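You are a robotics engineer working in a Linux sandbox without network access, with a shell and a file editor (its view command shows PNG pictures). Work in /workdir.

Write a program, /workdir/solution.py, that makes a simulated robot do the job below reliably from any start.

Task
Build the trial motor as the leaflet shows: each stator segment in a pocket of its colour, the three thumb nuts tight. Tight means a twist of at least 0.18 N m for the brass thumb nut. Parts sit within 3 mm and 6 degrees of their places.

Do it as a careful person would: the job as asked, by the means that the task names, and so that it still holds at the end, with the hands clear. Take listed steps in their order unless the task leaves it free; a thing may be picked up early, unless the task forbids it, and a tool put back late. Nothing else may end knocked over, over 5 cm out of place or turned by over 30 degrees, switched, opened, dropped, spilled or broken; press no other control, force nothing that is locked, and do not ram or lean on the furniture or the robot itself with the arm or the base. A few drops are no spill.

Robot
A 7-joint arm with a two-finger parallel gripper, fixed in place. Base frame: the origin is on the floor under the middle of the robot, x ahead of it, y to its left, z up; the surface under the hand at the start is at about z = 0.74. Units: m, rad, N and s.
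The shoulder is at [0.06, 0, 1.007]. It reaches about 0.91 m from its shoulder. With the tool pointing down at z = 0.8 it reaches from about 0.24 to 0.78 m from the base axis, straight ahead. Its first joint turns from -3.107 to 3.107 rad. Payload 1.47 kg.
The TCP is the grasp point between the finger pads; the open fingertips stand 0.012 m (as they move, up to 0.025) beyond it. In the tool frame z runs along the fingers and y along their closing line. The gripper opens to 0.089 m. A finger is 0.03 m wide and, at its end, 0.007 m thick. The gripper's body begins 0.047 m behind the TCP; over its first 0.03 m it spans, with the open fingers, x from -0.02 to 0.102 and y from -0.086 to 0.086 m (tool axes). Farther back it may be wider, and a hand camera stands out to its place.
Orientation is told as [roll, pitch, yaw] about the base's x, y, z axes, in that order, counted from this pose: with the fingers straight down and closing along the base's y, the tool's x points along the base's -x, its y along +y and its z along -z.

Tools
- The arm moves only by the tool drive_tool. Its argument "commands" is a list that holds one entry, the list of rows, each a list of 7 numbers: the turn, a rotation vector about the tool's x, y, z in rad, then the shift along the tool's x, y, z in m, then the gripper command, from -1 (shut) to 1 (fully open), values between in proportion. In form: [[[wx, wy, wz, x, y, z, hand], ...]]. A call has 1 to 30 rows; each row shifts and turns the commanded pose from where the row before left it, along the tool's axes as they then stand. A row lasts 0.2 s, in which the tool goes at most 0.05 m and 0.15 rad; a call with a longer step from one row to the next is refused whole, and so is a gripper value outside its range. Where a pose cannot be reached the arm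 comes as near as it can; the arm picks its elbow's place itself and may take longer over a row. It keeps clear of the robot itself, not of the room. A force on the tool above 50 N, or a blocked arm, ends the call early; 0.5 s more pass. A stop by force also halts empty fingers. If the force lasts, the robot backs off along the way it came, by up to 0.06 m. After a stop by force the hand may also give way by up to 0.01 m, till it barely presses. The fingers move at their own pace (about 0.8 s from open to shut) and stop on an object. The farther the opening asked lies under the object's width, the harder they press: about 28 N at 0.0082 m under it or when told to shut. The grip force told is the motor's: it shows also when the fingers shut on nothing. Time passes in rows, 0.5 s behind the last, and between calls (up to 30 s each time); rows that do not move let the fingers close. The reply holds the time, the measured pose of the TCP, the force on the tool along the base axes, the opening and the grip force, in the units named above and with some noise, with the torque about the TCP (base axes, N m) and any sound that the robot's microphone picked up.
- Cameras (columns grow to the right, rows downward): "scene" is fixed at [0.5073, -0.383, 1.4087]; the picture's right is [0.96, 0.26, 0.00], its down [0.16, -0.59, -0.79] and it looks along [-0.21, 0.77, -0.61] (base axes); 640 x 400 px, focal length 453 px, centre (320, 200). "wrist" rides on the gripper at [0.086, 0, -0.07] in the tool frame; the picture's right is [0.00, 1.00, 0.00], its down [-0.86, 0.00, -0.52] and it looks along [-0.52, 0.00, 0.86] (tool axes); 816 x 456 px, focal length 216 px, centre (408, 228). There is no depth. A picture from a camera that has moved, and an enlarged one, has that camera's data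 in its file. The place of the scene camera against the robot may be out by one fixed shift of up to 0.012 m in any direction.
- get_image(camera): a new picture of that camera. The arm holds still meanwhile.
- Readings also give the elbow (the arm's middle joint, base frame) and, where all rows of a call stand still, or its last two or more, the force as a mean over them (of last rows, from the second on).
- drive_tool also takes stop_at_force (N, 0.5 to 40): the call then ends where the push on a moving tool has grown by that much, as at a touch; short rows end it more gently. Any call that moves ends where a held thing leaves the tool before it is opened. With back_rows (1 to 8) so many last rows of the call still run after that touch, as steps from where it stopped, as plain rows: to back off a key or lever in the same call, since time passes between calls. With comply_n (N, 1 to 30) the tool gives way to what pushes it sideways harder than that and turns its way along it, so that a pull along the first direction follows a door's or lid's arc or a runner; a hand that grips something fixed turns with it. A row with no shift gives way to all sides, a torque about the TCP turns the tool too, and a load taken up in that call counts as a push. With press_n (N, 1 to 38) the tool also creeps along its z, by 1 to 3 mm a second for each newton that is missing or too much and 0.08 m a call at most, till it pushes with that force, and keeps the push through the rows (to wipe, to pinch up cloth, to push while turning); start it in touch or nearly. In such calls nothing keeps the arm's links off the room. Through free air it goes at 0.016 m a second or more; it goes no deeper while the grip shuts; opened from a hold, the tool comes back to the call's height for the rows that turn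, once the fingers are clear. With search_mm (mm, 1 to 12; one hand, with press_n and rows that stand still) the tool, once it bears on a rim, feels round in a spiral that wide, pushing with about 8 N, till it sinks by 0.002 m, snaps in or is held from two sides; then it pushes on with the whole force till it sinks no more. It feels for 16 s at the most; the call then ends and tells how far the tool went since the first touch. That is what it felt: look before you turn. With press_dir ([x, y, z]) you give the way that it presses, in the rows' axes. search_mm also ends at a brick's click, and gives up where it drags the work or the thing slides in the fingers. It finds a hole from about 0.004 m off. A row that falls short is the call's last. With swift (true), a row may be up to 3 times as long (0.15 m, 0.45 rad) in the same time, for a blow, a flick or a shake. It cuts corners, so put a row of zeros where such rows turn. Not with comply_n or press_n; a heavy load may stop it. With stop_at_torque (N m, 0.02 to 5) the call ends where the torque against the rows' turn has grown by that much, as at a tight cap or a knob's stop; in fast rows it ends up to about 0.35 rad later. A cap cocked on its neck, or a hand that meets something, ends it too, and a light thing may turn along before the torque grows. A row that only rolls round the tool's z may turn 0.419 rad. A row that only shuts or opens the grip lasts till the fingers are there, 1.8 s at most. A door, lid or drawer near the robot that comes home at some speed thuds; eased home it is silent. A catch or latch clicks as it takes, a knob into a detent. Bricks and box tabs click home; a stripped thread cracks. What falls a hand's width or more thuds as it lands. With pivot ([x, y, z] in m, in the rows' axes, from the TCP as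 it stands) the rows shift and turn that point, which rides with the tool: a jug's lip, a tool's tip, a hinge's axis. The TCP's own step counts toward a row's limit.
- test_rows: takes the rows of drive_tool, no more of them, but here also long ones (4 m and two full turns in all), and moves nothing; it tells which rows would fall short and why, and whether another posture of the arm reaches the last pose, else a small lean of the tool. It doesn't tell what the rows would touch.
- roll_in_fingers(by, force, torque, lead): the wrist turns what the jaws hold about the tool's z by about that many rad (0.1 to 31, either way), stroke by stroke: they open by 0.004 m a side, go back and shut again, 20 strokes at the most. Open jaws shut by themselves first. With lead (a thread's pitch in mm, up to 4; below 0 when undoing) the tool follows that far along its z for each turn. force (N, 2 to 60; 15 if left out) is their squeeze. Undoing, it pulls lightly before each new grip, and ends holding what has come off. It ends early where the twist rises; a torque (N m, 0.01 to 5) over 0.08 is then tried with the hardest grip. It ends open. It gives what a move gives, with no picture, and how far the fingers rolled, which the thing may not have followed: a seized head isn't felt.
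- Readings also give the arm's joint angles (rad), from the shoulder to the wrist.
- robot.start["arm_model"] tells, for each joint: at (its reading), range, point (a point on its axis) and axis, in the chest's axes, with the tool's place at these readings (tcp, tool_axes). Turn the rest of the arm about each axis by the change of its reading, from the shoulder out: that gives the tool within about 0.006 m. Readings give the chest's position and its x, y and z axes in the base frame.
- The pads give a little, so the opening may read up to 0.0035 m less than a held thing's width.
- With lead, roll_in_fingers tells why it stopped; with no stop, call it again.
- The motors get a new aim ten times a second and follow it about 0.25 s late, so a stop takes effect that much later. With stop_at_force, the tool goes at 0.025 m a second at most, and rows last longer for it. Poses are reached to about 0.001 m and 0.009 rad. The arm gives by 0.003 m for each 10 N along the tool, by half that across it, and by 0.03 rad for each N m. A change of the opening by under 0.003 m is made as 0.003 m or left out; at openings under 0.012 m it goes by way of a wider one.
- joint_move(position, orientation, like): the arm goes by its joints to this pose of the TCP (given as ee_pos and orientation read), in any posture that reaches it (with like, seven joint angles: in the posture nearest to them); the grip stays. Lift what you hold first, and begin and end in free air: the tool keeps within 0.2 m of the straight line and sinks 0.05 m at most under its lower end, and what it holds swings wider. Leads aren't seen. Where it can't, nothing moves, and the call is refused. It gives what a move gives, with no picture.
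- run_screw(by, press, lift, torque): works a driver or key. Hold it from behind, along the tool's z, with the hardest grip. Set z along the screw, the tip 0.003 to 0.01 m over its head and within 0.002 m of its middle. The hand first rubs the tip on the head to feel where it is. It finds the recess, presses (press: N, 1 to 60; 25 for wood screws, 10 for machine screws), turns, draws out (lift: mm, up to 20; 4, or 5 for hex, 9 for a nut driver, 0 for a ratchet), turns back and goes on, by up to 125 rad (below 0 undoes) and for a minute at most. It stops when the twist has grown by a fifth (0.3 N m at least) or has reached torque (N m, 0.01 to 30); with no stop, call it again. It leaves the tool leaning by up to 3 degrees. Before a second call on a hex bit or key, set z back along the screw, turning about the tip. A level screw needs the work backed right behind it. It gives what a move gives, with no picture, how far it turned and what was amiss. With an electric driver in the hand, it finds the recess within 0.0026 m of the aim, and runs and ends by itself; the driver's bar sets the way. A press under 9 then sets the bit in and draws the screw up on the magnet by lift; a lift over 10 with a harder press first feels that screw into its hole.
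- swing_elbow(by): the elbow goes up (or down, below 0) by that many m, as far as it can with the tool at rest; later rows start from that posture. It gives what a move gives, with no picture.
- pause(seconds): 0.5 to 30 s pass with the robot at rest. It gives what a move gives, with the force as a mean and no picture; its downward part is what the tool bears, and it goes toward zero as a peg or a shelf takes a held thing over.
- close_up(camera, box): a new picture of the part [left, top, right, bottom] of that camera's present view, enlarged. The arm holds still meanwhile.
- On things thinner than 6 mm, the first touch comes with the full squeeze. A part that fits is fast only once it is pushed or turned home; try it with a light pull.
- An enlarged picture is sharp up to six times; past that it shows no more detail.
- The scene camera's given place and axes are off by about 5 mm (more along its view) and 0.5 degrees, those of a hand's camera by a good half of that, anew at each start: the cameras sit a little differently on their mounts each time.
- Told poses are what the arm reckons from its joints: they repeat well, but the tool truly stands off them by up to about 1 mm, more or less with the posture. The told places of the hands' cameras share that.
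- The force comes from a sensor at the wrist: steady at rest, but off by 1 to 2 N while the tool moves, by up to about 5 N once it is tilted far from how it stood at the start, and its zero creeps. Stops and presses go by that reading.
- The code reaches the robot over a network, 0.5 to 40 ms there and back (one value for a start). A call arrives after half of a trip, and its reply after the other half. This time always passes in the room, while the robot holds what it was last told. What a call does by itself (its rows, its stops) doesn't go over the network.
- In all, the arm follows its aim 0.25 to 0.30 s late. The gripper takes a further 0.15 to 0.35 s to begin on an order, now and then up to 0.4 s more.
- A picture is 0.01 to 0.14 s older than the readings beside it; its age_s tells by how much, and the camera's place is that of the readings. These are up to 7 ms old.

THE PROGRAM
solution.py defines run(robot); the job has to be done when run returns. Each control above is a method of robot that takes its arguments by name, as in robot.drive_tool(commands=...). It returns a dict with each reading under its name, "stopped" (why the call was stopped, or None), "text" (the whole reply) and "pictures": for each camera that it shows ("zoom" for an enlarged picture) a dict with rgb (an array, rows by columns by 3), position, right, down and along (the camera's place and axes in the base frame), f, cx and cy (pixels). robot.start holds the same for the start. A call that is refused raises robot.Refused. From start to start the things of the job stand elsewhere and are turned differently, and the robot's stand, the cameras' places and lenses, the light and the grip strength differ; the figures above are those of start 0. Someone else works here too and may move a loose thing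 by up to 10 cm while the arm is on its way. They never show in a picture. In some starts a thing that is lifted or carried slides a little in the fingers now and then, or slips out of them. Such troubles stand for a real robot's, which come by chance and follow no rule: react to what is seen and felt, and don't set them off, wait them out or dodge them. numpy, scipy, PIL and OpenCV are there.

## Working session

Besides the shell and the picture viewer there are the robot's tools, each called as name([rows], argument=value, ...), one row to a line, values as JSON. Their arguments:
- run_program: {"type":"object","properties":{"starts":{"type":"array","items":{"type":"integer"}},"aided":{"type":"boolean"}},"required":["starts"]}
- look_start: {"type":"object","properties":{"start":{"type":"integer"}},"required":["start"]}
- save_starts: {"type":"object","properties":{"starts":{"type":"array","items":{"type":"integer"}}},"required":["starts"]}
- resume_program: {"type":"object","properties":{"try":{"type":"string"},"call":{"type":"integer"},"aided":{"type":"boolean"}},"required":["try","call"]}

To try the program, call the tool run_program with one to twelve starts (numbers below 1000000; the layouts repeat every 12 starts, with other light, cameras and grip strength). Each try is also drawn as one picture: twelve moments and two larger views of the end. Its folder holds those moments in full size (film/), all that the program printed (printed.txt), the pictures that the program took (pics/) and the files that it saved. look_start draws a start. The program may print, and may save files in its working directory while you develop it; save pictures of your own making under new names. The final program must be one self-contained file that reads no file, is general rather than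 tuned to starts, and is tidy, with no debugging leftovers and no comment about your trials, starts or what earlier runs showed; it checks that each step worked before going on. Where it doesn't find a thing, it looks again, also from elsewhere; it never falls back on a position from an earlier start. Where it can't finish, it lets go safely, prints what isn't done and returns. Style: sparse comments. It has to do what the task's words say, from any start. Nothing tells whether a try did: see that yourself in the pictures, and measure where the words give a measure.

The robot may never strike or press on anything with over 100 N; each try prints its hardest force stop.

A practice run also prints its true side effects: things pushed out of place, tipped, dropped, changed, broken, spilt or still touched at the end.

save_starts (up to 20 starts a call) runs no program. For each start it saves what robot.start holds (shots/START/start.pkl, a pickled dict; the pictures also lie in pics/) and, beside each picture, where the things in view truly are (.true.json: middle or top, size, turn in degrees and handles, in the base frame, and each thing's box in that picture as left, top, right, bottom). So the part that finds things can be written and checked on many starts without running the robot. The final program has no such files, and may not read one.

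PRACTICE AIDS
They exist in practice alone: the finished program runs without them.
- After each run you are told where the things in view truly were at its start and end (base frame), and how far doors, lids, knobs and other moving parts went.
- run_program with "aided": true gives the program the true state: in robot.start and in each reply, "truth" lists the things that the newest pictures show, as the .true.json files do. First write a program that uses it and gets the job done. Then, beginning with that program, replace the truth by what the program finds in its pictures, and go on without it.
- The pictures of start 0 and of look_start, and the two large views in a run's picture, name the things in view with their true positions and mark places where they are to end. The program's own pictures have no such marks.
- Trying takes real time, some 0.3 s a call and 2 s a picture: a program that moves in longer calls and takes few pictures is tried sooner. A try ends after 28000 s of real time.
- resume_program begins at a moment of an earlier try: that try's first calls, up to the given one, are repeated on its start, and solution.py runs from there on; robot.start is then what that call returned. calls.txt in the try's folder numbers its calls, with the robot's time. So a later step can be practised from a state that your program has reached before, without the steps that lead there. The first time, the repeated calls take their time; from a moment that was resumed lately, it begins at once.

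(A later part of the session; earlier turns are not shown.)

run_program(starts=[1025,1026,1027,1028,1029,1030,1031,1032])

```text
start 1025: the program ran to its end; ended at 2020 s after 989 calls; force stops 0; side effects: none; picture: runs/048_start1025/film.png
truly, at the start (base frame, m): trial motor housing middle [0.449, 0.449, 0.794], turned -45.0 degrees; red stator segment middle [0.292, 0.51, 0.762], turned 128.0 degrees; yellow stator segment middle [0.173, 0.702, 0.762], turned 10.0 degrees; blue stator segment middle [0.401, 0.794, 0.762], turned 98.0 degrees; red stator segment middle [0.106, 0.622, 0.762], turned 162.0 degrees; yellow stator segment middle [0.337, 0.619, 0.762], turned 100.0 degrees; blue stator segment middle [0.476, 0.64, 0.762], turned -105.0 degrees; red stator segment middle [0.35, 0.386, 0.762], turned 20.0 degrees; yellow stator segment middle [0.324, 0.722, 0.762], turned 125.0 degrees; blue stator segment middle [0.126, 0.536, 0.762], turned -103.0 degrees; motor bearing middle [0.253, 0.399, 0.748], turned 95.0 degrees; motor bearing middle [0.361, 0.291, 0.748], turned -135.0 degrees; magnet rotor middle [0.853, 0.196, 0.764], turned -125.0 degrees; terminal ring middle [0.555, 0.22, 0.749], turned 35.0 degrees; three-armed end shield middle [0.708, 0.354, 0.749], turned 36.0 degrees; white spacer middle [0.651, 0.143, 0.748], turned -12.0 degrees
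truly, at the end (base frame, m): trial motor housing middle [0.449, 0.449, 0.794], turned -45.0 degrees; red stator segment middle [0.46, 0.41, 0.792], turned -165.0 degrees; yellow stator segment middle [0.411, 0.432, 0.792], turned 115.0 degrees; blue stator segment middle [0.432, 0.412, 0.792], turned 155.0 degrees; blue stator segment middle [0.49, 0.453, 0.792], turned -85.0 degrees; motor bearing middle [0.449, 0.449, 0.852], turned 78.0 degrees; magnet rotor middle [0.449, 0.449, 0.819], turned -155.0 degrees; terminal ring middle [0.446, 0.462, 0.822], turned 75.0 degrees; three-armed end shield middle [0.446, 0.462, 0.843], turned 75.0 degrees; brass thumb nut middle [0.382, 0.443, 0.848], turned 173.0 degrees; brass thumb nut middle [0.487, 0.394, 0.848], turned -49.0 degrees; brass thumb nut middle [0.857, 0.18, 0.751], turned -38.0 degrees
Trying again, as the yellow has left the fingers.
Trying again, as the yellow is not between the fingers.
Trying again, as the yellow has left the fingers.
Trying again, as the yellow is not between the fingers.
Trying again, as the rotor has slid in the fingers.
Trying again, as the table is not felt where it should be.
Trying again, as the rotor has left the fingers.
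Trying again, as the nut has left the fingers.
Trying again, as the nut is not found in reach.
Stopped, as no nut part is found. Not done: nut, the last check of the nuts.

start 1026: the program ran to its end; ended at 1533 s after 619 calls; force stops 0; side effects: none; picture: runs/048_start1026/film.png
truly, at the start (base frame, m): trial motor housing middle [0.378, 0.449, 0.794], turned -45.0 degrees; red stator segment middle [0.221, 0.427, 0.762], turned -35.0 degrees; yellow stator segment middle [0.294, 0.251, 0.762], turned -129.0 degrees; blue stator segment middle [0.015, 0.661, 0.762], turned -30.0 degrees; red stator segment middle [0.333, 0.675, 0.762], turned 76.0 degrees; yellow stator segment middle [0.175, 0.39, 0.762], turned -96.0 degrees; blue stator segment middle [0.445, 0.589, 0.762], turned 31.0 degrees; red stator segment middle [0.16, 0.811, 0.762], turned 131.0 degrees; yellow stator segment middle [0.258, 0.725, 0.762], turned 5.0 degrees; blue stator segment middle [0.484, 0.542, 0.762], turned -9.0 degrees; motor bearing middle [0.281, 0.346, 0.748], turned -173.0 degrees; motor bearing middle [0.16, 0.53, 0.748], turned 113.0 degrees; magnet rotor middle [0.788, 0.199, 0.764], turned -119.0 degrees; terminal ring middle [0.431, 0.208, 0.749], turned -177.0 degrees; three-armed end shield middle [0.573, 0.37, 0.749], turned -73.0 degrees; white spacer middle [0.724, 0.355, 0.748], turned -71.0 degrees
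truly, at the end (base frame, m): trial motor housing middle [0.378, 0.449, 0.794], turned -45.0 degrees; red stator segment middle [0.407, 0.478, 0.792], turned -45.0 degrees; blue stator segment middle [0.419, 0.453, 0.792], turned -85.0 degrees; red stator segment middle [0.338, 0.46, 0.792], turned 75.0 degrees; yellow stator segment middle [0.412, 0.425, 0.792], turned -125.0 degrees; blue stator segment middle [0.354, 0.482, 0.792], turned 35.0 degrees; red stator segment middle [0.389, 0.41, 0.792], turned -164.0 degrees; yellow stator segment middle [0.342, 0.432, 0.792], turned 115.0 degrees; blue stator segment middle [0.36, 0.412, 0.792], turned 155.0 degrees; motor bearing middle [0.379, 0.45, 0.852], turned 84.0 degrees; magnet rotor middle [0.379, 0.45, 0.819], turned -109.0 degrees; terminal ring middle [0.37, 0.441, 0.822], turned -165.0 degrees; three-armed end shield middle [0.391, 0.446, 0.843], turned -45.0 degrees; white spacer middle [0.407, 0.51, 0.826], turned -37.0 degrees; white spacer middle [0.417, 0.394, 0.826], turned -74.0 degrees; brass thumb nut middle [0.407, 0.51, 0.848], turned -127.0 degrees
The motor is built, and its nuts are tight.

start 1027: the program ran to its end; ended at 1589 s after 650 calls; force stops 0; side effects: none; picture: runs/048_start1027/film.png
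truly, at the start (base frame, m): trial motor housing middle [0.414, 0.414, 0.794], turned -45.0 degrees; red stator segment middle [0.238, 0.634, 0.762], turned 121.0 degrees; yellow stator segment middle [0.321, 0.57, 0.762], turned 26.0 degrees; blue stator segment middle [0.502, 0.554, 0.762], turned -83.0 degrees; red stator segment middle [0.313, 0.287, 0.762], turned -131.0 degrees; yellow stator segment middle [0.433, 0.667, 0.762], turned 62.0 degrees; blue stator segment middle [0.137, 0.629, 0.762], turned 50.0 degrees; red stator segment middle [0.281, 0.382, 0.762], turned 45.0 degrees; yellow stator segment middle [0.027, 0.658, 0.762], turned 42.0 degrees; blue stator segment middle [0.184, 0.516, 0.762], turned 130.0 degrees; motor bearing middle [0.035, 0.563, 0.748], turned 45.0 degrees; motor bearing middle [0.574, 0.285, 0.748], turned 141.0 degrees; magnet rotor middle [0.69, 0.284, 0.799], turned -120.0 degrees; terminal ring middle [0.47, 0.207, 0.749], turned -30.0 degrees; three-armed end shield middle [0.606, 0.422, 0.749], turned -113.0 degrees; white spacer middle [0.645, 0.137, 0.748], turned 85.0 degrees
truly, at the end (base frame, m): trial motor housing middle [0.414, 0.414, 0.794], turned -45.0 degrees; red stator segment middle [0.442, 0.442, 0.792], turned -45.0 degrees; yellow stator segment middle [0.377, 0.397, 0.792], turned 115.0 degrees; blue stator segment middle [0.454, 0.417, 0.792], turned -85.0 degrees; red stator segment middle [0.424, 0.375, 0.792], turned -165.0 degrees; yellow stator segment middle [0.446, 0.391, 0.792], turned -125.0 degrees; blue stator segment middle [0.39, 0.447, 0.792], turned 35.0 degrees; red stator segment middle [0.374, 0.424, 0.792], turned 75.0 degrees; yellow stator segment middle [0.417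, 0.454, 0.792], turned -5.0 degrees; blue stator segment middle [0.397, 0.378, 0.792], turned 155.0 degrees; motor bearing middle [0.414, 0.414, 0.852], turned -8.0 degrees; magnet rotor middle [0.414, 0.414, 0.819], turned -94.0 degrees; terminal ring middle [0.426, 0.41, 0.822], turned -45.0 degrees; three-armed end shield middle [0.404, 0.405, 0.843], turned -164.0 degrees; brass thumb nut middle [0.442, 0.474, 0.848], turned 123.0 degrees; brass thumb nut middle [0.452, 0.359, 0.848], turned 74.0 degrees
Trying again, as the yellow has left the fingers.
Trying again, as the bearing has left the fingers.
The motor is built, and its nuts are tight.

start 1028: the program ran to its end; ended at 1430 s after 586 calls; force stops 0; side effects: none; picture: runs/048_start1028/film.png
truly, at the start (base frame, m): trial motor housing middle [0.535, 0.15, 0.794], turned -90.0 degrees; red stator segment middle [0.391, 0.238, 0.762], turned -167.0 degrees; yellow stator segment middle [0.393, 0.515, 0.762], turned -66.0 degrees; blue stator segment middle [0.7, 0.511, 0.762], turned -126.0 degrees; red stator segment middle [0.398, 0.361, 0.762], turned 118.0 degrees; yellow stator segment middle [0.412, 0.446, 0.762], turned 128.0 degrees; blue stator segment middle [0.329, 0.266, 0.762], turned -111.0 degrees; red stator segment middle [0.507, 0.293, 0.762], turned -22.0 degrees; yellow stator segment middle [0.616, 0.442, 0.762], turned 127.0 degrees; blue stator segment middle [0.601, 0.291, 0.762], turned -130.0 degrees; motor bearing middle [0.691, 0.343, 0.748], turned -75.0 degrees; motor bearing middle [0.578, 0.366, 0.748], turned 47.0 degrees; magnet rotor middle [0.367, 0.045, 0.799], turned 28.0 degrees; terminal ring middle [0.463, -0.117, 0.749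], turned 2.0 degrees; three-armed end shield middle [0.643, -0.043, 0.749], turned -118.0 degrees; white spacer middle [0.538, -0.228, 0.748], turned -30.0 degrees
truly, at the end (base frame, m): trial motor housing middle [0.535, 0.15, 0.794], turned -90.0 degrees; red stator segment middle [0.514, 0.185, 0.792], turned 30.0 degrees; yellow stator segment middle [0.542, 0.11, 0.792], turned -170.0 degrees; blue stator segment middle [0.542, 0.19, 0.792], turned -10.0 degrees; red stator segment middle [0.514, 0.114, 0.792], turned 150.0 degrees; yellow stator segment middle [0.496, 0.164, 0.792], turned 69.0 degrees; blue stator segment middle [0.566, 0.123, 0.792], turned -130.0 degrees; red stator segment middle [0.575, 0.15, 0.792], turned -90.0 degrees; yellow stator segment middle [0.566, 0.176, 0.792], turned -51.0 degrees; blue stator segment middle [0.497, 0.136, 0.792], turned 110.0 degrees; motor bearing middle [0.535, 0.15, 0.852], turned -84.0 degrees; magnet rotor middle [0.535, 0.15, 0.819], turned 44.0 degrees; terminal ring middle [0.542, 0.16, 0.822], turned 30.0 degrees; three-armed end shield middle [0.541, 0.138, 0.843], turned -90.0 degrees; white spacer middle [0.484, 0.193, 0.826], turned 21.0 degrees; white spacer middle [0.523, 0.083, 0.826], turned 65.0 degrees
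The motor is built, and its nuts are tight.

start 1029: the program ran to its end; ended at 1461 s after 575 calls; force stops 0; side effects: none; picture: runs/048_start1029/film.png
truly, at the start (base frame, m): trial motor housing middle [0.449, 0.308, 0.794], turned -45.0 degrees; red stator segment middle [0.539, 0.501, 0.762], turned -23.0 degrees; yellow stator segment middle [0.202, 0.599, 0.762], turned 13.0 degrees; blue stator segment middle [0.313, 0.519, 0.762], turned 129.0 degrees; red stator segment middle [0.581, 0.423, 0.762], turned 39.0 degrees; yellow stator segment middle [0.242, 0.504, 0.762], turned 30.0 degrees; blue stator segment middle [0.124, 0.418, 0.762], turned -175.0 degrees; red stator segment middle [0.119, 0.577, 0.762], turned 20.0 degrees; yellow stator segment middle [0.392, 0.448, 0.762], turned -146.0 degrees; blue stator segment middle [0.194, 0.341, 0.762], turned 38.0 degrees; motor bearing middle [0.151, 0.507, 0.748], turned 105.0 degrees; motor bearing middle [0.341, 0.206, 0.748], turned 152.0 degrees; magnet rotor middle [0.64, -0.07, 0.799], turned 6.0 degrees; terminal ring middle [0.474, 0.077, 0.749], turned -10.0 degrees; three-armed end shield middle [0.658, 0.209, 0.749], turned -29.0 degrees; white spacer middle [0.709, 0.092, 0.748], turned 141.0 degrees
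truly, at the end (base frame, m): trial motor housing middle [0.449, 0.308, 0.794], turned -45.0 degrees; red stator segment middle [0.478, 0.336, 0.792], turned -45.0 degrees; yellow stator segment middle [0.453, 0.348, 0.792], turned -5.0 degrees; blue stator segment middle [0.431, 0.271, 0.792], turned 155.0 degrees; red stator segment middle [0.459, 0.268, 0.792], turned -164.0 degrees; yellow stator segment middle [0.412, 0.291, 0.792], turned 115.0 degrees; blue stator segment middle [0.426, 0.341, 0.792], turned 35.0 degrees; red stator segment middle [0.41, 0.318, 0.792], turned 75.0 degrees; yellow stator segment middle [0.482, 0.284, 0.792], turned -125.0 degrees; blue stator segment middle [0.49, 0.311, 0.792], turned -85.0 degrees; motor bearing middle [0.449, 0.308, 0.852], turned 57.0 degrees; magnet rotor middle [0.449, 0.308, 0.819], turned 47.0 degrees; terminal ring middle [0.447, 0.32, 0.822], turned 75.0 degrees; three-armed end shield middle [0.462, 0.304, 0.843], turned -45.0 degrees; white spacer middle [0.488, 0.252, 0.826], turned 28.0 degrees; brass thumb nut middle [0.487, 0.253, 0.848], turned 1.0 degrees
The motor is built, and its nuts are tight.

start 1030: the program ran to its end; ended at 1511 s after 599 calls; force stops 0; side effects: none; picture: runs/048_start1030/film.png
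truly, at the start (base frame, m): trial motor housing middle [0.449, 0.449, 0.794], turned -45.0 degrees; red stator segment middle [0.232, 0.708, 0.762], turned 140.0 degrees; yellow stator segment middle [0.178, 0.624, 0.762], turned -15.0 degrees; blue stator segment middle [0.306, 0.516, 0.762], turned -53.0 degrees; red stator segment middle [0.374, 0.553, 0.762], turned 150.0 degrees; yellow stator segment middle [0.158, 0.792, 0.762], turned -141.0 degrees; blue stator segment middle [0.564, 0.513, 0.762], turned -120.0 degrees; red stator segment middle [0.067, 0.689, 0.762], turned -83.0 degrees; yellow stator segment middle [0.438, 0.611, 0.762], turned -70.0 degrees; blue stator segment middle [0.262, 0.598, 0.762], turned -66.0 degrees; motor bearing middle [0.14, 0.501, 0.748], turned 81.0 degrees; motor bearing middle [0.263, 0.381, 0.748], turned -53.0 degrees; magnet rotor middle [0.83, 0.162, 0.799], turned -123.0 degrees; terminal ring middle [0.531, 0.247, 0.749], turned -137.0 degrees; three-armed end shield middle [0.644, 0.393, 0.749], turned -42.0 degrees; white spacer middle [0.735, -0.012, 0.748], turned 59.0 degrees
truly, at the end (base frame, m): trial motor housing middle [0.449, 0.449, 0.794], turned -45.0 degrees; red stator segment middle [0.409, 0.459, 0.792], turned 75.0 degrees; yellow stator segment middle [0.453, 0.49, 0.792], turned -4.0 degrees; blue stator segment middle [0.432, 0.412, 0.792], turned 155.0 degrees; red stator segment middle [0.46, 0.41, 0.792], turned -166.0 degrees; yellow stator segment middle [0.412, 0.432, 0.792], turned 114.0 degrees; blue stator segment middle [0.425, 0.483, 0.792], turned 35.0 degrees; red stator segment middle [0.478, 0.478, 0.792], turned -45.0 degrees; yellow stator segment middle [0.482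, 0.426, 0.792], turned -125.0 degrees; blue stator segment middle [0.49, 0.453, 0.792], turned -85.0 degrees; motor bearing middle [0.449, 0.449, 0.852], turned 59.0 degrees; magnet rotor middle [0.448, 0.449, 0.819], turned -86.0 degrees; terminal ring middle [0.441, 0.441, 0.822], turned -165.0 degrees; three-armed end shield middle [0.461, 0.445, 0.843], turned -45.0 degrees; white spacer middle [0.488, 0.395, 0.826], turned 101.0 degrees; brass thumb nut middle [0.487, 0.394, 0.848], turned -3.0 degrees
The motor is built, and its nuts are tight.

start 1031: the program ran to its end; ended at 1645 s after 687 calls; force stops 0; side effects: none; picture: runs/048_start1031/film.png
truly, at the start (base frame, m): trial motor housing middle [0.414, 0.414, 0.794], turned -45.0 degrees; red stator segment middle [0.247, 0.491, 0.762], turned 47.0 degrees; yellow stator segment middle [0.284, 0.691, 0.762], turned 11.0 degrees; blue stator segment middle [0.373, 0.692, 0.762], turned 157.0 degrees; red stator segment middle [0.122, 0.695, 0.762], turned -52.0 degrees; yellow stator segment middle [0.496, 0.496, 0.762], turned -33.0 degrees; blue stator segment middle [0.192, 0.414, 0.762], turned 89.0 degrees; red stator segment middle [0.337, 0.556, 0.762], turned -137.0 degrees; yellow stator segment middle [0.13, 0.54, 0.762], turned -91.0 degrees; blue stator segment middle [0.427, 0.602, 0.762], turned -24.0 degrees; motor bearing middle [0.117, 0.469, 0.748], turned -120.0 degrees; motor bearing middle [0.323, 0.635, 0.748], turned -67.0 degrees; magnet rotor middle [0.797, 0.163, 0.799], turned 37.0 degrees; terminal ring middle [0.423, 0.241, 0.749], turned 138.0 degrees; three-armed end shield middle [0.598, 0.351, 0.749], turned 120.0 degrees; white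 spacer middle [0.491, 0.065, 0.748], turned 36.0 degrees
truly, at the end (base frame, m): trial motor housing middle [0.414, 0.414, 0.794], turned -45.0 degrees; red stator segment middle [0.375, 0.424, 0.792], turned 75.0 degrees; yellow stator segment middle [0.376, 0.397, 0.792], turned 115.0 degrees; blue stator segment middle [0.397, 0.377, 0.792], turned 155.0 degrees; red stator segment middle [0.443, 0.443, 0.792], turned -45.0 degrees; yellow stator segment middle [0.418, 0.455, 0.792], turned -5.0 degrees; blue stator segment middle [0.39, 0.447, 0.792], turned 35.0 degrees; red stator segment middle [0.424, 0.375, 0.792], turned -165.0 degrees; yellow stator segment middle [0.446, 0.391, 0.792], turned -125.0 degrees; blue stator segment middle [0.454, 0.417, 0.792], turned -85.0 degrees; motor bearing middle [0.414, 0.414, 0.852], turned -149.0 degrees; magnet rotor middle [0.414, 0.414, 0.819], turned 74.0 degrees; terminal ring middle [0.405, 0.406, 0.822], turned -165.0 degrees; three-armed end shield middle [0.412, 0.427, 0.843], turned 75.0 degrees; white spacer middle [0.452, 0.359, 0.826], turned 134.0 degrees; brass thumb nut middle [0.347, 0.408, 0.848], turned 19.0 degrees
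Trying again, as the red has left the fingers.
Trying again, as the blue has left the fingers.
Trying again, as the blue has left the fingers.
Trying again, as the nut has left the fingers.
Trying again, as the nut has slid in the fingers.
The motor is built, and its nuts are tight.

start 1032: the program ran to its end; ended at 1702 s after 655 calls; force stops 0; side effects: none; picture: runs/048_start1032/film.png
truly, at the start (base frame, m): trial motor housing middle [0.308, 0.449, 0.794], turned -45.0 degrees; red stator segment middle [0.45, 0.518, 0.762], turned -33.0 degrees; yellow stator segment middle [0.125, 0.451, 0.762], turned -56.0 degrees; blue stator segment middle [0.125, 0.668, 0.762], turned -125.0 degrees; red stator segment middle [0.214, 0.609, 0.762], turned -87.0 degrees; yellow stator segment middle [0.214, 0.704, 0.762], turned -7.0 degrees; blue stator segment middle [-0.052, 0.567, 0.762], turned -65.0 degrees; red stator segment middle [0.091, 0.533, 0.762], turned 35.0 degrees; yellow stator segment middle [0.347, 0.639, 0.762], turned -59.0 degrees; blue stator segment middle [0.052, 0.685, 0.762], turned -120.0 degrees; motor bearing middle [0.02, 0.504, 0.748], turned 162.0 degrees; motor bearing middle [0.237, 0.367, 0.748], turned 118.0 degrees; magnet rotor middle [0.629, 0.214, 0.799], turned 55.0 degrees; terminal ring middle [0.338, 0.265, 0.749], turned 153.0 degrees; three-armed end shield middle [0.507, 0.388, 0.749], turned 25.0 degrees; white spacer middle [0.463, 0.162, 0.748], turned 165.0 degrees
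truly, at the end (base frame, m): trial motor housing middle [0.308, 0.449, 0.794], turned -45.0 degrees; blue stator segment middle [0.348, 0.452, 0.792], turned -86.0 degrees; red stator segment middle [0.318, 0.41, 0.792], turned -165.0 degrees; yellow stator segment middle [0.271, 0.432, 0.792], turned 115.0 degrees; blue stator segment middle [0.284, 0.483, 0.792], turned 35.0 degrees; red stator segment middle [0.336, 0.478, 0.792], turned -45.0 degrees; yellow stator segment middle [0.341, 0.425, 0.792], turned -125.0 degrees; blue stator segment middle [0.29, 0.413, 0.792], turned 155.0 degrees; motor bearing middle [0.308, 0.45, 0.852], turned 135.0 degrees; magnet rotor middle [0.308, 0.45, 0.819], turned 101.0 degrees; terminal ring middle [0.304, 0.462, 0.822], turned 75.0 degrees; three-armed end shield middle [0.305, 0.462, 0.843], turned 75.0 degrees; white spacer middle [0.241, 0.443, 0.826], turned -24.0 degrees; brass thumb nut middle [0.336, 0.51, 0.848], turned 44.0 degrees; brass thumb nut middle [0.346, 0.394, 0.848], turned -147.0 degrees; brass thumb nut middle [0.241, 0.443, 0.848], turned 128.0 degrees
Trying again, as the red has left the fingers.
Trying again, as the red has left the fingers.
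Trying again, as the blue has left the fingers.
Trying again, as the nut has left the fingers.
The motor is built, and its nuts are tight.
```

```bash
cd /workdir; cp -r src dev/old/src9; awk '/---- nut/{n++} n>=3' runs/048_start1025/log.txt | grep -v "joint_move\|fit area\|find_stray none" | cut -c1-140 | head -36
```

```text
#814 ---- nut
#816 t1736 notice nut87(844,167) | 1
#816 t1736 approach nut87(844,167) lean 0.60 tw -0.0 cost 1.2 open 42 suits 0 rights () 
#823 t1745 take w25.5 F[ 0.9 -0.4  0.6] q[-0.2  0.5 -0.3]
   !! #824 drive_tool stopped in row 1: the held thing left the tool; the commanded pose is now the measured one
#824 t1746 put_down RAISES the nut has left the fingers [840.7 166.6 797.7] w0.0
#827 t1754 notice nut/2/95(856,181) | 1
#832 ---- nut
#848 t1788 take_stock 1 nut/2/89(856,183) sta86(747,263) leaflet [684.2 590.4 739.8]
#867 t1818 take_stock 1 nut/2/90(856,181) sta100(749,261) leaflet [684.2 590.4 739.8]
#885 t1849 take_stock 0 sta83(747,264) leaflet [684.2 590.4 739.8]
#911 t1893 take_stock 1 nut/2/90(857,182) sta100(748,261) leaflet [684.2 590.4 739.8]
#911 t1893 approach RAISES the nut is not found in reach [ 612.5 -234.1 1008.9] w88.7
#911 ---- nut
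#930 t1924 take_stock 1 nut/2/75(856,183) sta87(748,263) leaflet [684.2 590.4 739.8]
#946 t1949 take_stock 1 nut/2/89(856,181) sta100(749,261) leaflet [684.2 590.4 739.8]
#965 t1980 take_stock 0 sta78(747,264) leaflet [684.2 590.4 739.8]
#989 t2020 take_stock 1 nut/2/88(856,182) sta100(748,261) leaflet [684.2 590.4 739.8]
cpu 111
```

```bash
cd /workdir; wc -l src/*.py; cat src/d_kinds.py
```

```text
   91 src/a_head.py
  298 src/b_shapes.py
  210 src/c_view.py
  257 src/d_kinds.py
   51 src/e_calib.py
  189 src/f_arm.py
  313 src/g_bench.py
  251 src/h_handling.py
  259 src/z_job.py
 1919 total
# ---------------------------------------------------------------- the hand and its grasps

OPEN = .089
HAND_DOWN = np.diag([1., -1., -1.])
LEANS = (.35, .6, .8, .96, 1.08)
ALL_ROUND = np.arange(24) * TAU / 24


def hand(yaw, lean=0.):
    """Tool axes with the camera's side along yaw and the fingers leaning that way."""
    return rot(yaw * UP) @ rot(-lean * EY) @ HAND_DOWN


def tip(width):
    """How far the fingertips stand beyond the TCP at this opening."""
    return np.sqrt(.055 ** 2 - (.03547 - (OPEN - width) / 2) ** 2) - .02974


def hand_boxes(width):
    """Boxes in the tool frame that hold the fingers (the first eight), the gripper, the camera and the wrist."""
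    w, t = width / 2, tip(width)
    finger = np.array([[(-.015, w, t - .013), (.015, w + .007, t)], [(-.015, w, t - .032), (.015, w + .0135, t - .013)],
                       [(-.015, w, t - .052), (.015, w + .025, t - .032)], [(-.015, w, -.06), (.015, w + .043, t - .052)]])
    body = [[(-.02, -.052, -.08), (.02, .052, -.047)], [(-.042, -.055, -.26), (.042, .055, -.077)],
            [(.02, -.03, -.11), (.103, .03, -.05)], [(-.067, -.03, -.14), (-.02, .03, -.092)]]
    return np.vstack([finger, np.sort(finger * [1, -1, 1], axis=1), body])


@dataclass
class Grasp:
    """The hand's pose on a part. It suits the motor, or rights a fallen part at one of some leans, or only moves it."""
    pose: Pose
    width: float
    cost: float = 0.
    suits: bool = False
    rights: tuple = ()
    inside: bool = False
    opening: float = OPEN
    doubt: float = 0.


def grasp_at(point, yaw, width, lean=0., edge=0., roll=0., **use):
    """The fingertips' line passes through point, edge off its middle."""
    R = rot(roll * heading(yaw)) @ hand(yaw, lean)
    return Grasp(Pose(point - R @ [-edge, 0, tip(width)], R), width, **use)


def pinch(middle, yaw, width, tips, low, cost=0., suits=False, roll=0.):
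    """A straight grasp with the fingertips at height tips, and leaning ones with the pads' corners at height low."""
    out = [grasp_at(middle + tips * UP, yaw, width, roll=roll, cost=cost, suits=suits)]
    for lean in LEANS:
        edge = .012 * min(1., lean / .6)
        point = middle + (low + (.015 - edge) * np.sin(lean)) * UP
        out.append(grasp_at(point, yaw, width, lean, edge, roll, cost=cost + 2 * lean, suits=suits and low > .07))
    return out


def round_grasps(width, tips, low):
    return [g for a in ALL_ROUND for g in pinch(np.zeros(3), a, width, tips, low, suits=True)]


def block_grasps(body, costs, tips, low):
    """Grasps across a block from several sides, given by their angles in degrees."""
    out = []
    for degrees, cost in costs.items():
        x, y = heading(np.radians([degrees, degrees + 90]))
        gripped = body[body[:, 2] > low]
        along, across = gripped @ x, gripped @ y
        touch = min((along[abs(across - e) < MM] for e in (across.min(), across.max())), key=np.ptp)
        middle = touch.mean() * x + (across.min() + across.max()) / 2 * y
        out += [g for s in (-1, 1) for g in pinch(middle, bearing_of(s * x), np.ptp(across), tips, low, cost)]
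    return out


def segment_grasps():
    costs = {0: 0, 70: 1, 110: 1, 15: 2, 165: 2, 90: 3, 55: 3, 125: 3, 35: 4, 145: 4}
    return [grasp_at(.037 * UP, a, .03, suits=True) for a in (0, np.pi)] + block_grasps(SEGMENT_BODY, costs, .026, .022)


def ring_grasps():
    walls = [a for a in ALL_ROUND if abs(wrap(a, TAU / 3)) > .5]
    return ([grasp_at(.003 * UP, a, .039, suits=True, inside=True) for a in ALL_ROUND]
            + [g for a in walls for s in (-1, 1) for g in pinch(.0415 * heading(a), a + s * TAU / 4, .023, .003, .003, 1)])


def righting(point, width, leans, tilt, edge=0., roll=0., turn=TAU / 4, yaw=0.):
    """Grasps from which the hand swings over to turn a part up, leaving it at most tilt to fall by itself."""
    return [grasp_at(np.array(point), yaw, width, -lean, edge, roll,
                     rights=tuple(a for a in (1.05, .92, .8) if -.05 < turn - lean - a < tilt)) for lean in leans]


# ---------------------------------------------------------------- the sorts of parts

@dataclass
class Looks:
    """What gives a part away in a picture: patches of a colour, their height and length, and the search round them.
    A token is an edge that settles a doubt between this attitude and another."""
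    masks: tuple
    face: float
    lengths: tuple
    span: float
    turns: tuple = (0,)
    good: float = .62
    blurred: bool = False
    token: np.ndarray = None


@dataclass(eq=False)
class Kind:
    """A sort of part as it stands; for a fallen one, rest is the pose of the standing one's frame."""
    name: str
    count: int
    outline: object
    body: np.ndarray
    looks: Looks
    grasps: list = ()
    rest: Pose = None

    def __post_init__(self):
        self.radius, self.height = norm(self.body[:, :2]).max(), self.body[:, 2].max()


KINDS = {k.name: k for k in [
    Kind('housing', 1, housing_outline, HOUSING_BODY, Looks(('pale',), .044, (.09, .2), .012, range(0, 40, 4), .5)),
    Kind('ring', 1, ring_outline, RING_BODY, Looks(('copper',), .012, (.06, .11), .004, range(0, 120, 3), .5), ring_grasps()),
    Kind('shield', 1, shield_outline, SHIELD_BODY, Looks(('pale',), .016, (.07, .18), .008, range(0, 120, 3), .5),
         round_grasps(.044, .012, .01)),
    Kind('stand', 1, stand_outline, STAND_BODY, Looks(('pale',), .027, (.035, .08), .014, range(0, 90, 6))),
    Kind('rotor', 1, rotor_outline, ROTOR_BODY, Looks(('yellow',), .05, (.034, .07), .01, good=.55), round_grasps(.012, .085, .078)),
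    *[Kind(c, 3, segment_outline(c), SEGMENT_BODY, Looks((c,), .044, (.024, .075), .018, range(0, 360, 10), .55), segment_grasps())
      for c in PAINT],
    Kind('bearing', 2, bearing_outline, drum(16, 0, 16), Looks(('pale', 'neutral'), .016, (.014, .045), .006),
         round_grasps(.032, .0095, .003)),
    Kind('nut', 3, nut_outline, NUT_BODY, Looks(('yellow',), .015, (.02, .045), .008), round_grasps(.026, .007, .004)),
    Kind('spacer', 3, spacer_outline, drum(7.5, 0, 16), Looks(('pale',), .012, (.011, .04), .006), round_grasps(.015, .008, .003))]}
LOOSE = [k for k in KINDS.values() if k.grasps]


def fallen(name, down, outline, looks, grasps, costs=None):
    """The kind as it lies with a direction of its own down, in a frame whose x runs to its top end."""
    standing, down = KINDS[name], unit(np.array(down, float))
    x = EX if down[2] == 1 else unit(UP - down[2] * down)
    R = np.array([x, np.cross(-down, x), -down])
    points = standing.body @ R.T
    rest = Pose(-(points.min(0) + np.ptp(points, axis=0) * FLAT / 2), R)
    body = rest(standing.body)
    low = .3 * body[:, 2].max()
    return Kind(name, standing.count, lambda eye: moved(outline(rest.inv()(eye)), rest), body, looks,
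                grasps + block_grasps(body, costs or {}, low, .6 * low), rest)


def fallen_segments(colour):
    outline, looks = fallen_segment_outline(colour), Looks((colour,), .025, (.014, .07), .024, range(0, 360, 10), .55)
    costs = {90: 0, 0: 2, 60: 3, 120: 3, 30: 3, 150: 3}
    cases = [(-EY, righting([.002, 0, .02], .0374, (.35, .55, .7), .33)),
             (EY, righting([.012, 0, .0018], .0364, (.22,), .33, -.015)),
             (UP, righting([0, 0, .03], .03, (.3, .5), .5))]
    cases += [([.94 * s, -.342, 0], righting([.01, -.0022 * s, .0122], .03, (.25, .45), .33, -.015, .349 * s)) for s in (-1, 1)]
    return [fallen(colour, down, outline, looks, grasps, costs) for down, grasps in cases]


def fallen_rotor():
    grasps = [grasp_at(np.array([.018, 0, .018]), 0., .012, -lean, suits=True) for lean in (.52, .6)]
    grasps += [g for a in (0, np.pi) for roll in (0, -.4, .4)
               for g in pinch(-.022 * EX + .008 * np.sin(roll) * heading(a + TAU / 4), a, .048, .016, .012, 3 * abs(roll), roll=roll)]
    return fallen('rotor', EX, fallen_rotor_outline, Looks(('neutral',), .024, (.04, .16), .03, range(0, 360, 5), .65, True), grasps)


def fallen_nuts():
    """Upside down, from where it is first stood on its rim; on its rim; and leaning on its collar."""
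    looks = Looks(('yellow',), .014, (.01, .045), .012, range(0, 360, 10))
    flips = [g for a in ALL_ROUND for g in righting([0, 0, .0049], .026, (.24,), .3, .001, yaw=a)]
    return [fallen('nut', UP, nut_outline, replace(KINDS['nut'].looks, good=.8, token=arc(7.55, 15.7, ANY, 30)), flips, {a: 0 for a in range(0, 180, 30)}),
            fallen('nut', EX, nut_outline, looks, righting([.0023, 0, .0115], .026, (.35, .2), .45, .007), {0: 0, 90: 0}),
            fallen('nut', [6, 0, -5.6], nut_outline, looks, righting([0, 0, .01], .026, (0.,), .3, .008, turn=.82), {0: 0})]


FALLEN = {**{c: fallen_segments(c) for c in PAINT}, 'rotor': [fallen_rotor()], 'nut': fallen_nuts(),
          'bearing': [fallen('bearing', EX, fallen_bearing_outline, Looks(('pale',), .028, (.014, .045), .008, range(0, 180, 6)),
                             [g for a in (0, np.pi) for g in righting([0, 0, .0125], .032, (.4, .25), .4, .007, yaw=a)], {0: 0, 90: 0})],
          'spacer': [fallen('spacer', EX, turned_outline([(7.5, 0, 16)], 3.6, LIGHT, 1.3),
                            Looks(('pale',), .008, (.014, .04), .006, range(0, 180, 10)),
                            [g for s in (-1, 1) for g in righting([-.003 * s, 0, .0025], .015, (0.,), .55, .015, yaw=np.arccos(s))],
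                            {0: 0, 90: 0})]}
AT_FIRST_SIGHT = LOOSE + FALLEN['nut'][:1]
ON_TABLE = (.004, .004, .0003, .001, .001, .2)


@dataclass(eq=False)
class Part:
    kind: Kind
    pose: Pose
    score: float = 1.
    slant: float = 0.

    @property
    def rank(self):
        return KINDS[self.kind.name].radius

    @property
    def points(self):
        return self.pose(self.kind.body)


def stray_part(name, pose):
    """A part that lies anyhow, with grasps across it where it is narrow and its sides are steep."""
    kind = KINDS[name]
    points = pose(kind.body)
    if name in ('ring', 'shield'):
        level = upright(pose([0, 0, kind.looks.face]) - kind.looks.face * UP, pose.yaw)
        grasps = [replace(g, suits=False) for g in kind.grasps]
    else:
        level, grasps = upright(points.min(0) + np.ptp(points, axis=0) * FLAT / 2), []
        body = points - level.p
        for depth in np.array([.007, .011, .016, .024]).clip(0, .8 * np.ptp(body[:, 2])):
            tips, costs = body[:, 2].max() - depth, {}
            for degrees in range(0, 180, 10):
                across = body @ heading(np.radians(degrees + 90))
                held, lower = body[:, 2] > tips, body[:, 2] > tips - .005
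                sides = [body[held & (abs(across - e) < 1.5 * MM)] - e * heading(np.radians(degrees + 90))
                         for e in (across[held].min(), across[held].max())]
                if np.ptp(across[held]) < .062:
                    costs[degrees] = 300 * cdist(*sides).min() + 1000 * (np.ptp(across[lower]) - np.ptp(across[held])) + .03 / depth
            grasps += block_grasps(body, costs, tips, tips)
    grasps = [replace(g, doubt=.01) for g in grasps]
    return Part(Kind(name, 1, None, level.inv()(points), kind.looks, grasps, ORIGIN), level)


def match(view, kind, p, span):
    poses = [upright(p, a) for a in np.radians(kind.looks.turns)]
    rough, pose = view.search(kind.outline, poses, span, max(1.5 * MM, span / 8))
    if rough < .2:
        return Part(kind, pose, 0.)
    score, pose = refine([view], kind.outline, pose, ON_TABLE)
    if kind.looks.blurred:
        score = view.stands_out(kind.outline, pose)
    elif kind.rest and 'pale' in kind.looks.masks:
        score *= view.shows(pose(kind.body)).mean() > .8 and view.sharpness(kind.outline, pose) > .45
    if kind.looks.token is not None:
        score *= 1.5 * (refine([view], lambda eye: kind.looks.token, pose, np.full(6, .0005), (.9, .7))[0] > .42)
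    return Part(kind, pose, score, norm(unit(pose.p - view.eye)[:2]))


def detect(view, table, kinds, wanted, clear=True):
    """Finds the parts of these kinds in one picture, at the places that are wanted."""
    found = []
    for kind in kinds:
        looks, tried = kind.looks, []
        for mask in looks.masks:
            for middle, deepest, length in blobs(view, view.masks[mask] & clear, table + looks.face):
                p = (deepest if kind.name in ('housing', 'shield') else middle) * FLAT + table * UP
                if looks.lengths[0] < length < looks.lengths[1] and wanted(p) and all(norm(p - t) > looks.span / 2 for t in tried):
                    tried.append(p)
                    found.append(match(view, kind, p, looks.span))
    return [f for f in found if f.score > f.kind.looks.good]
```

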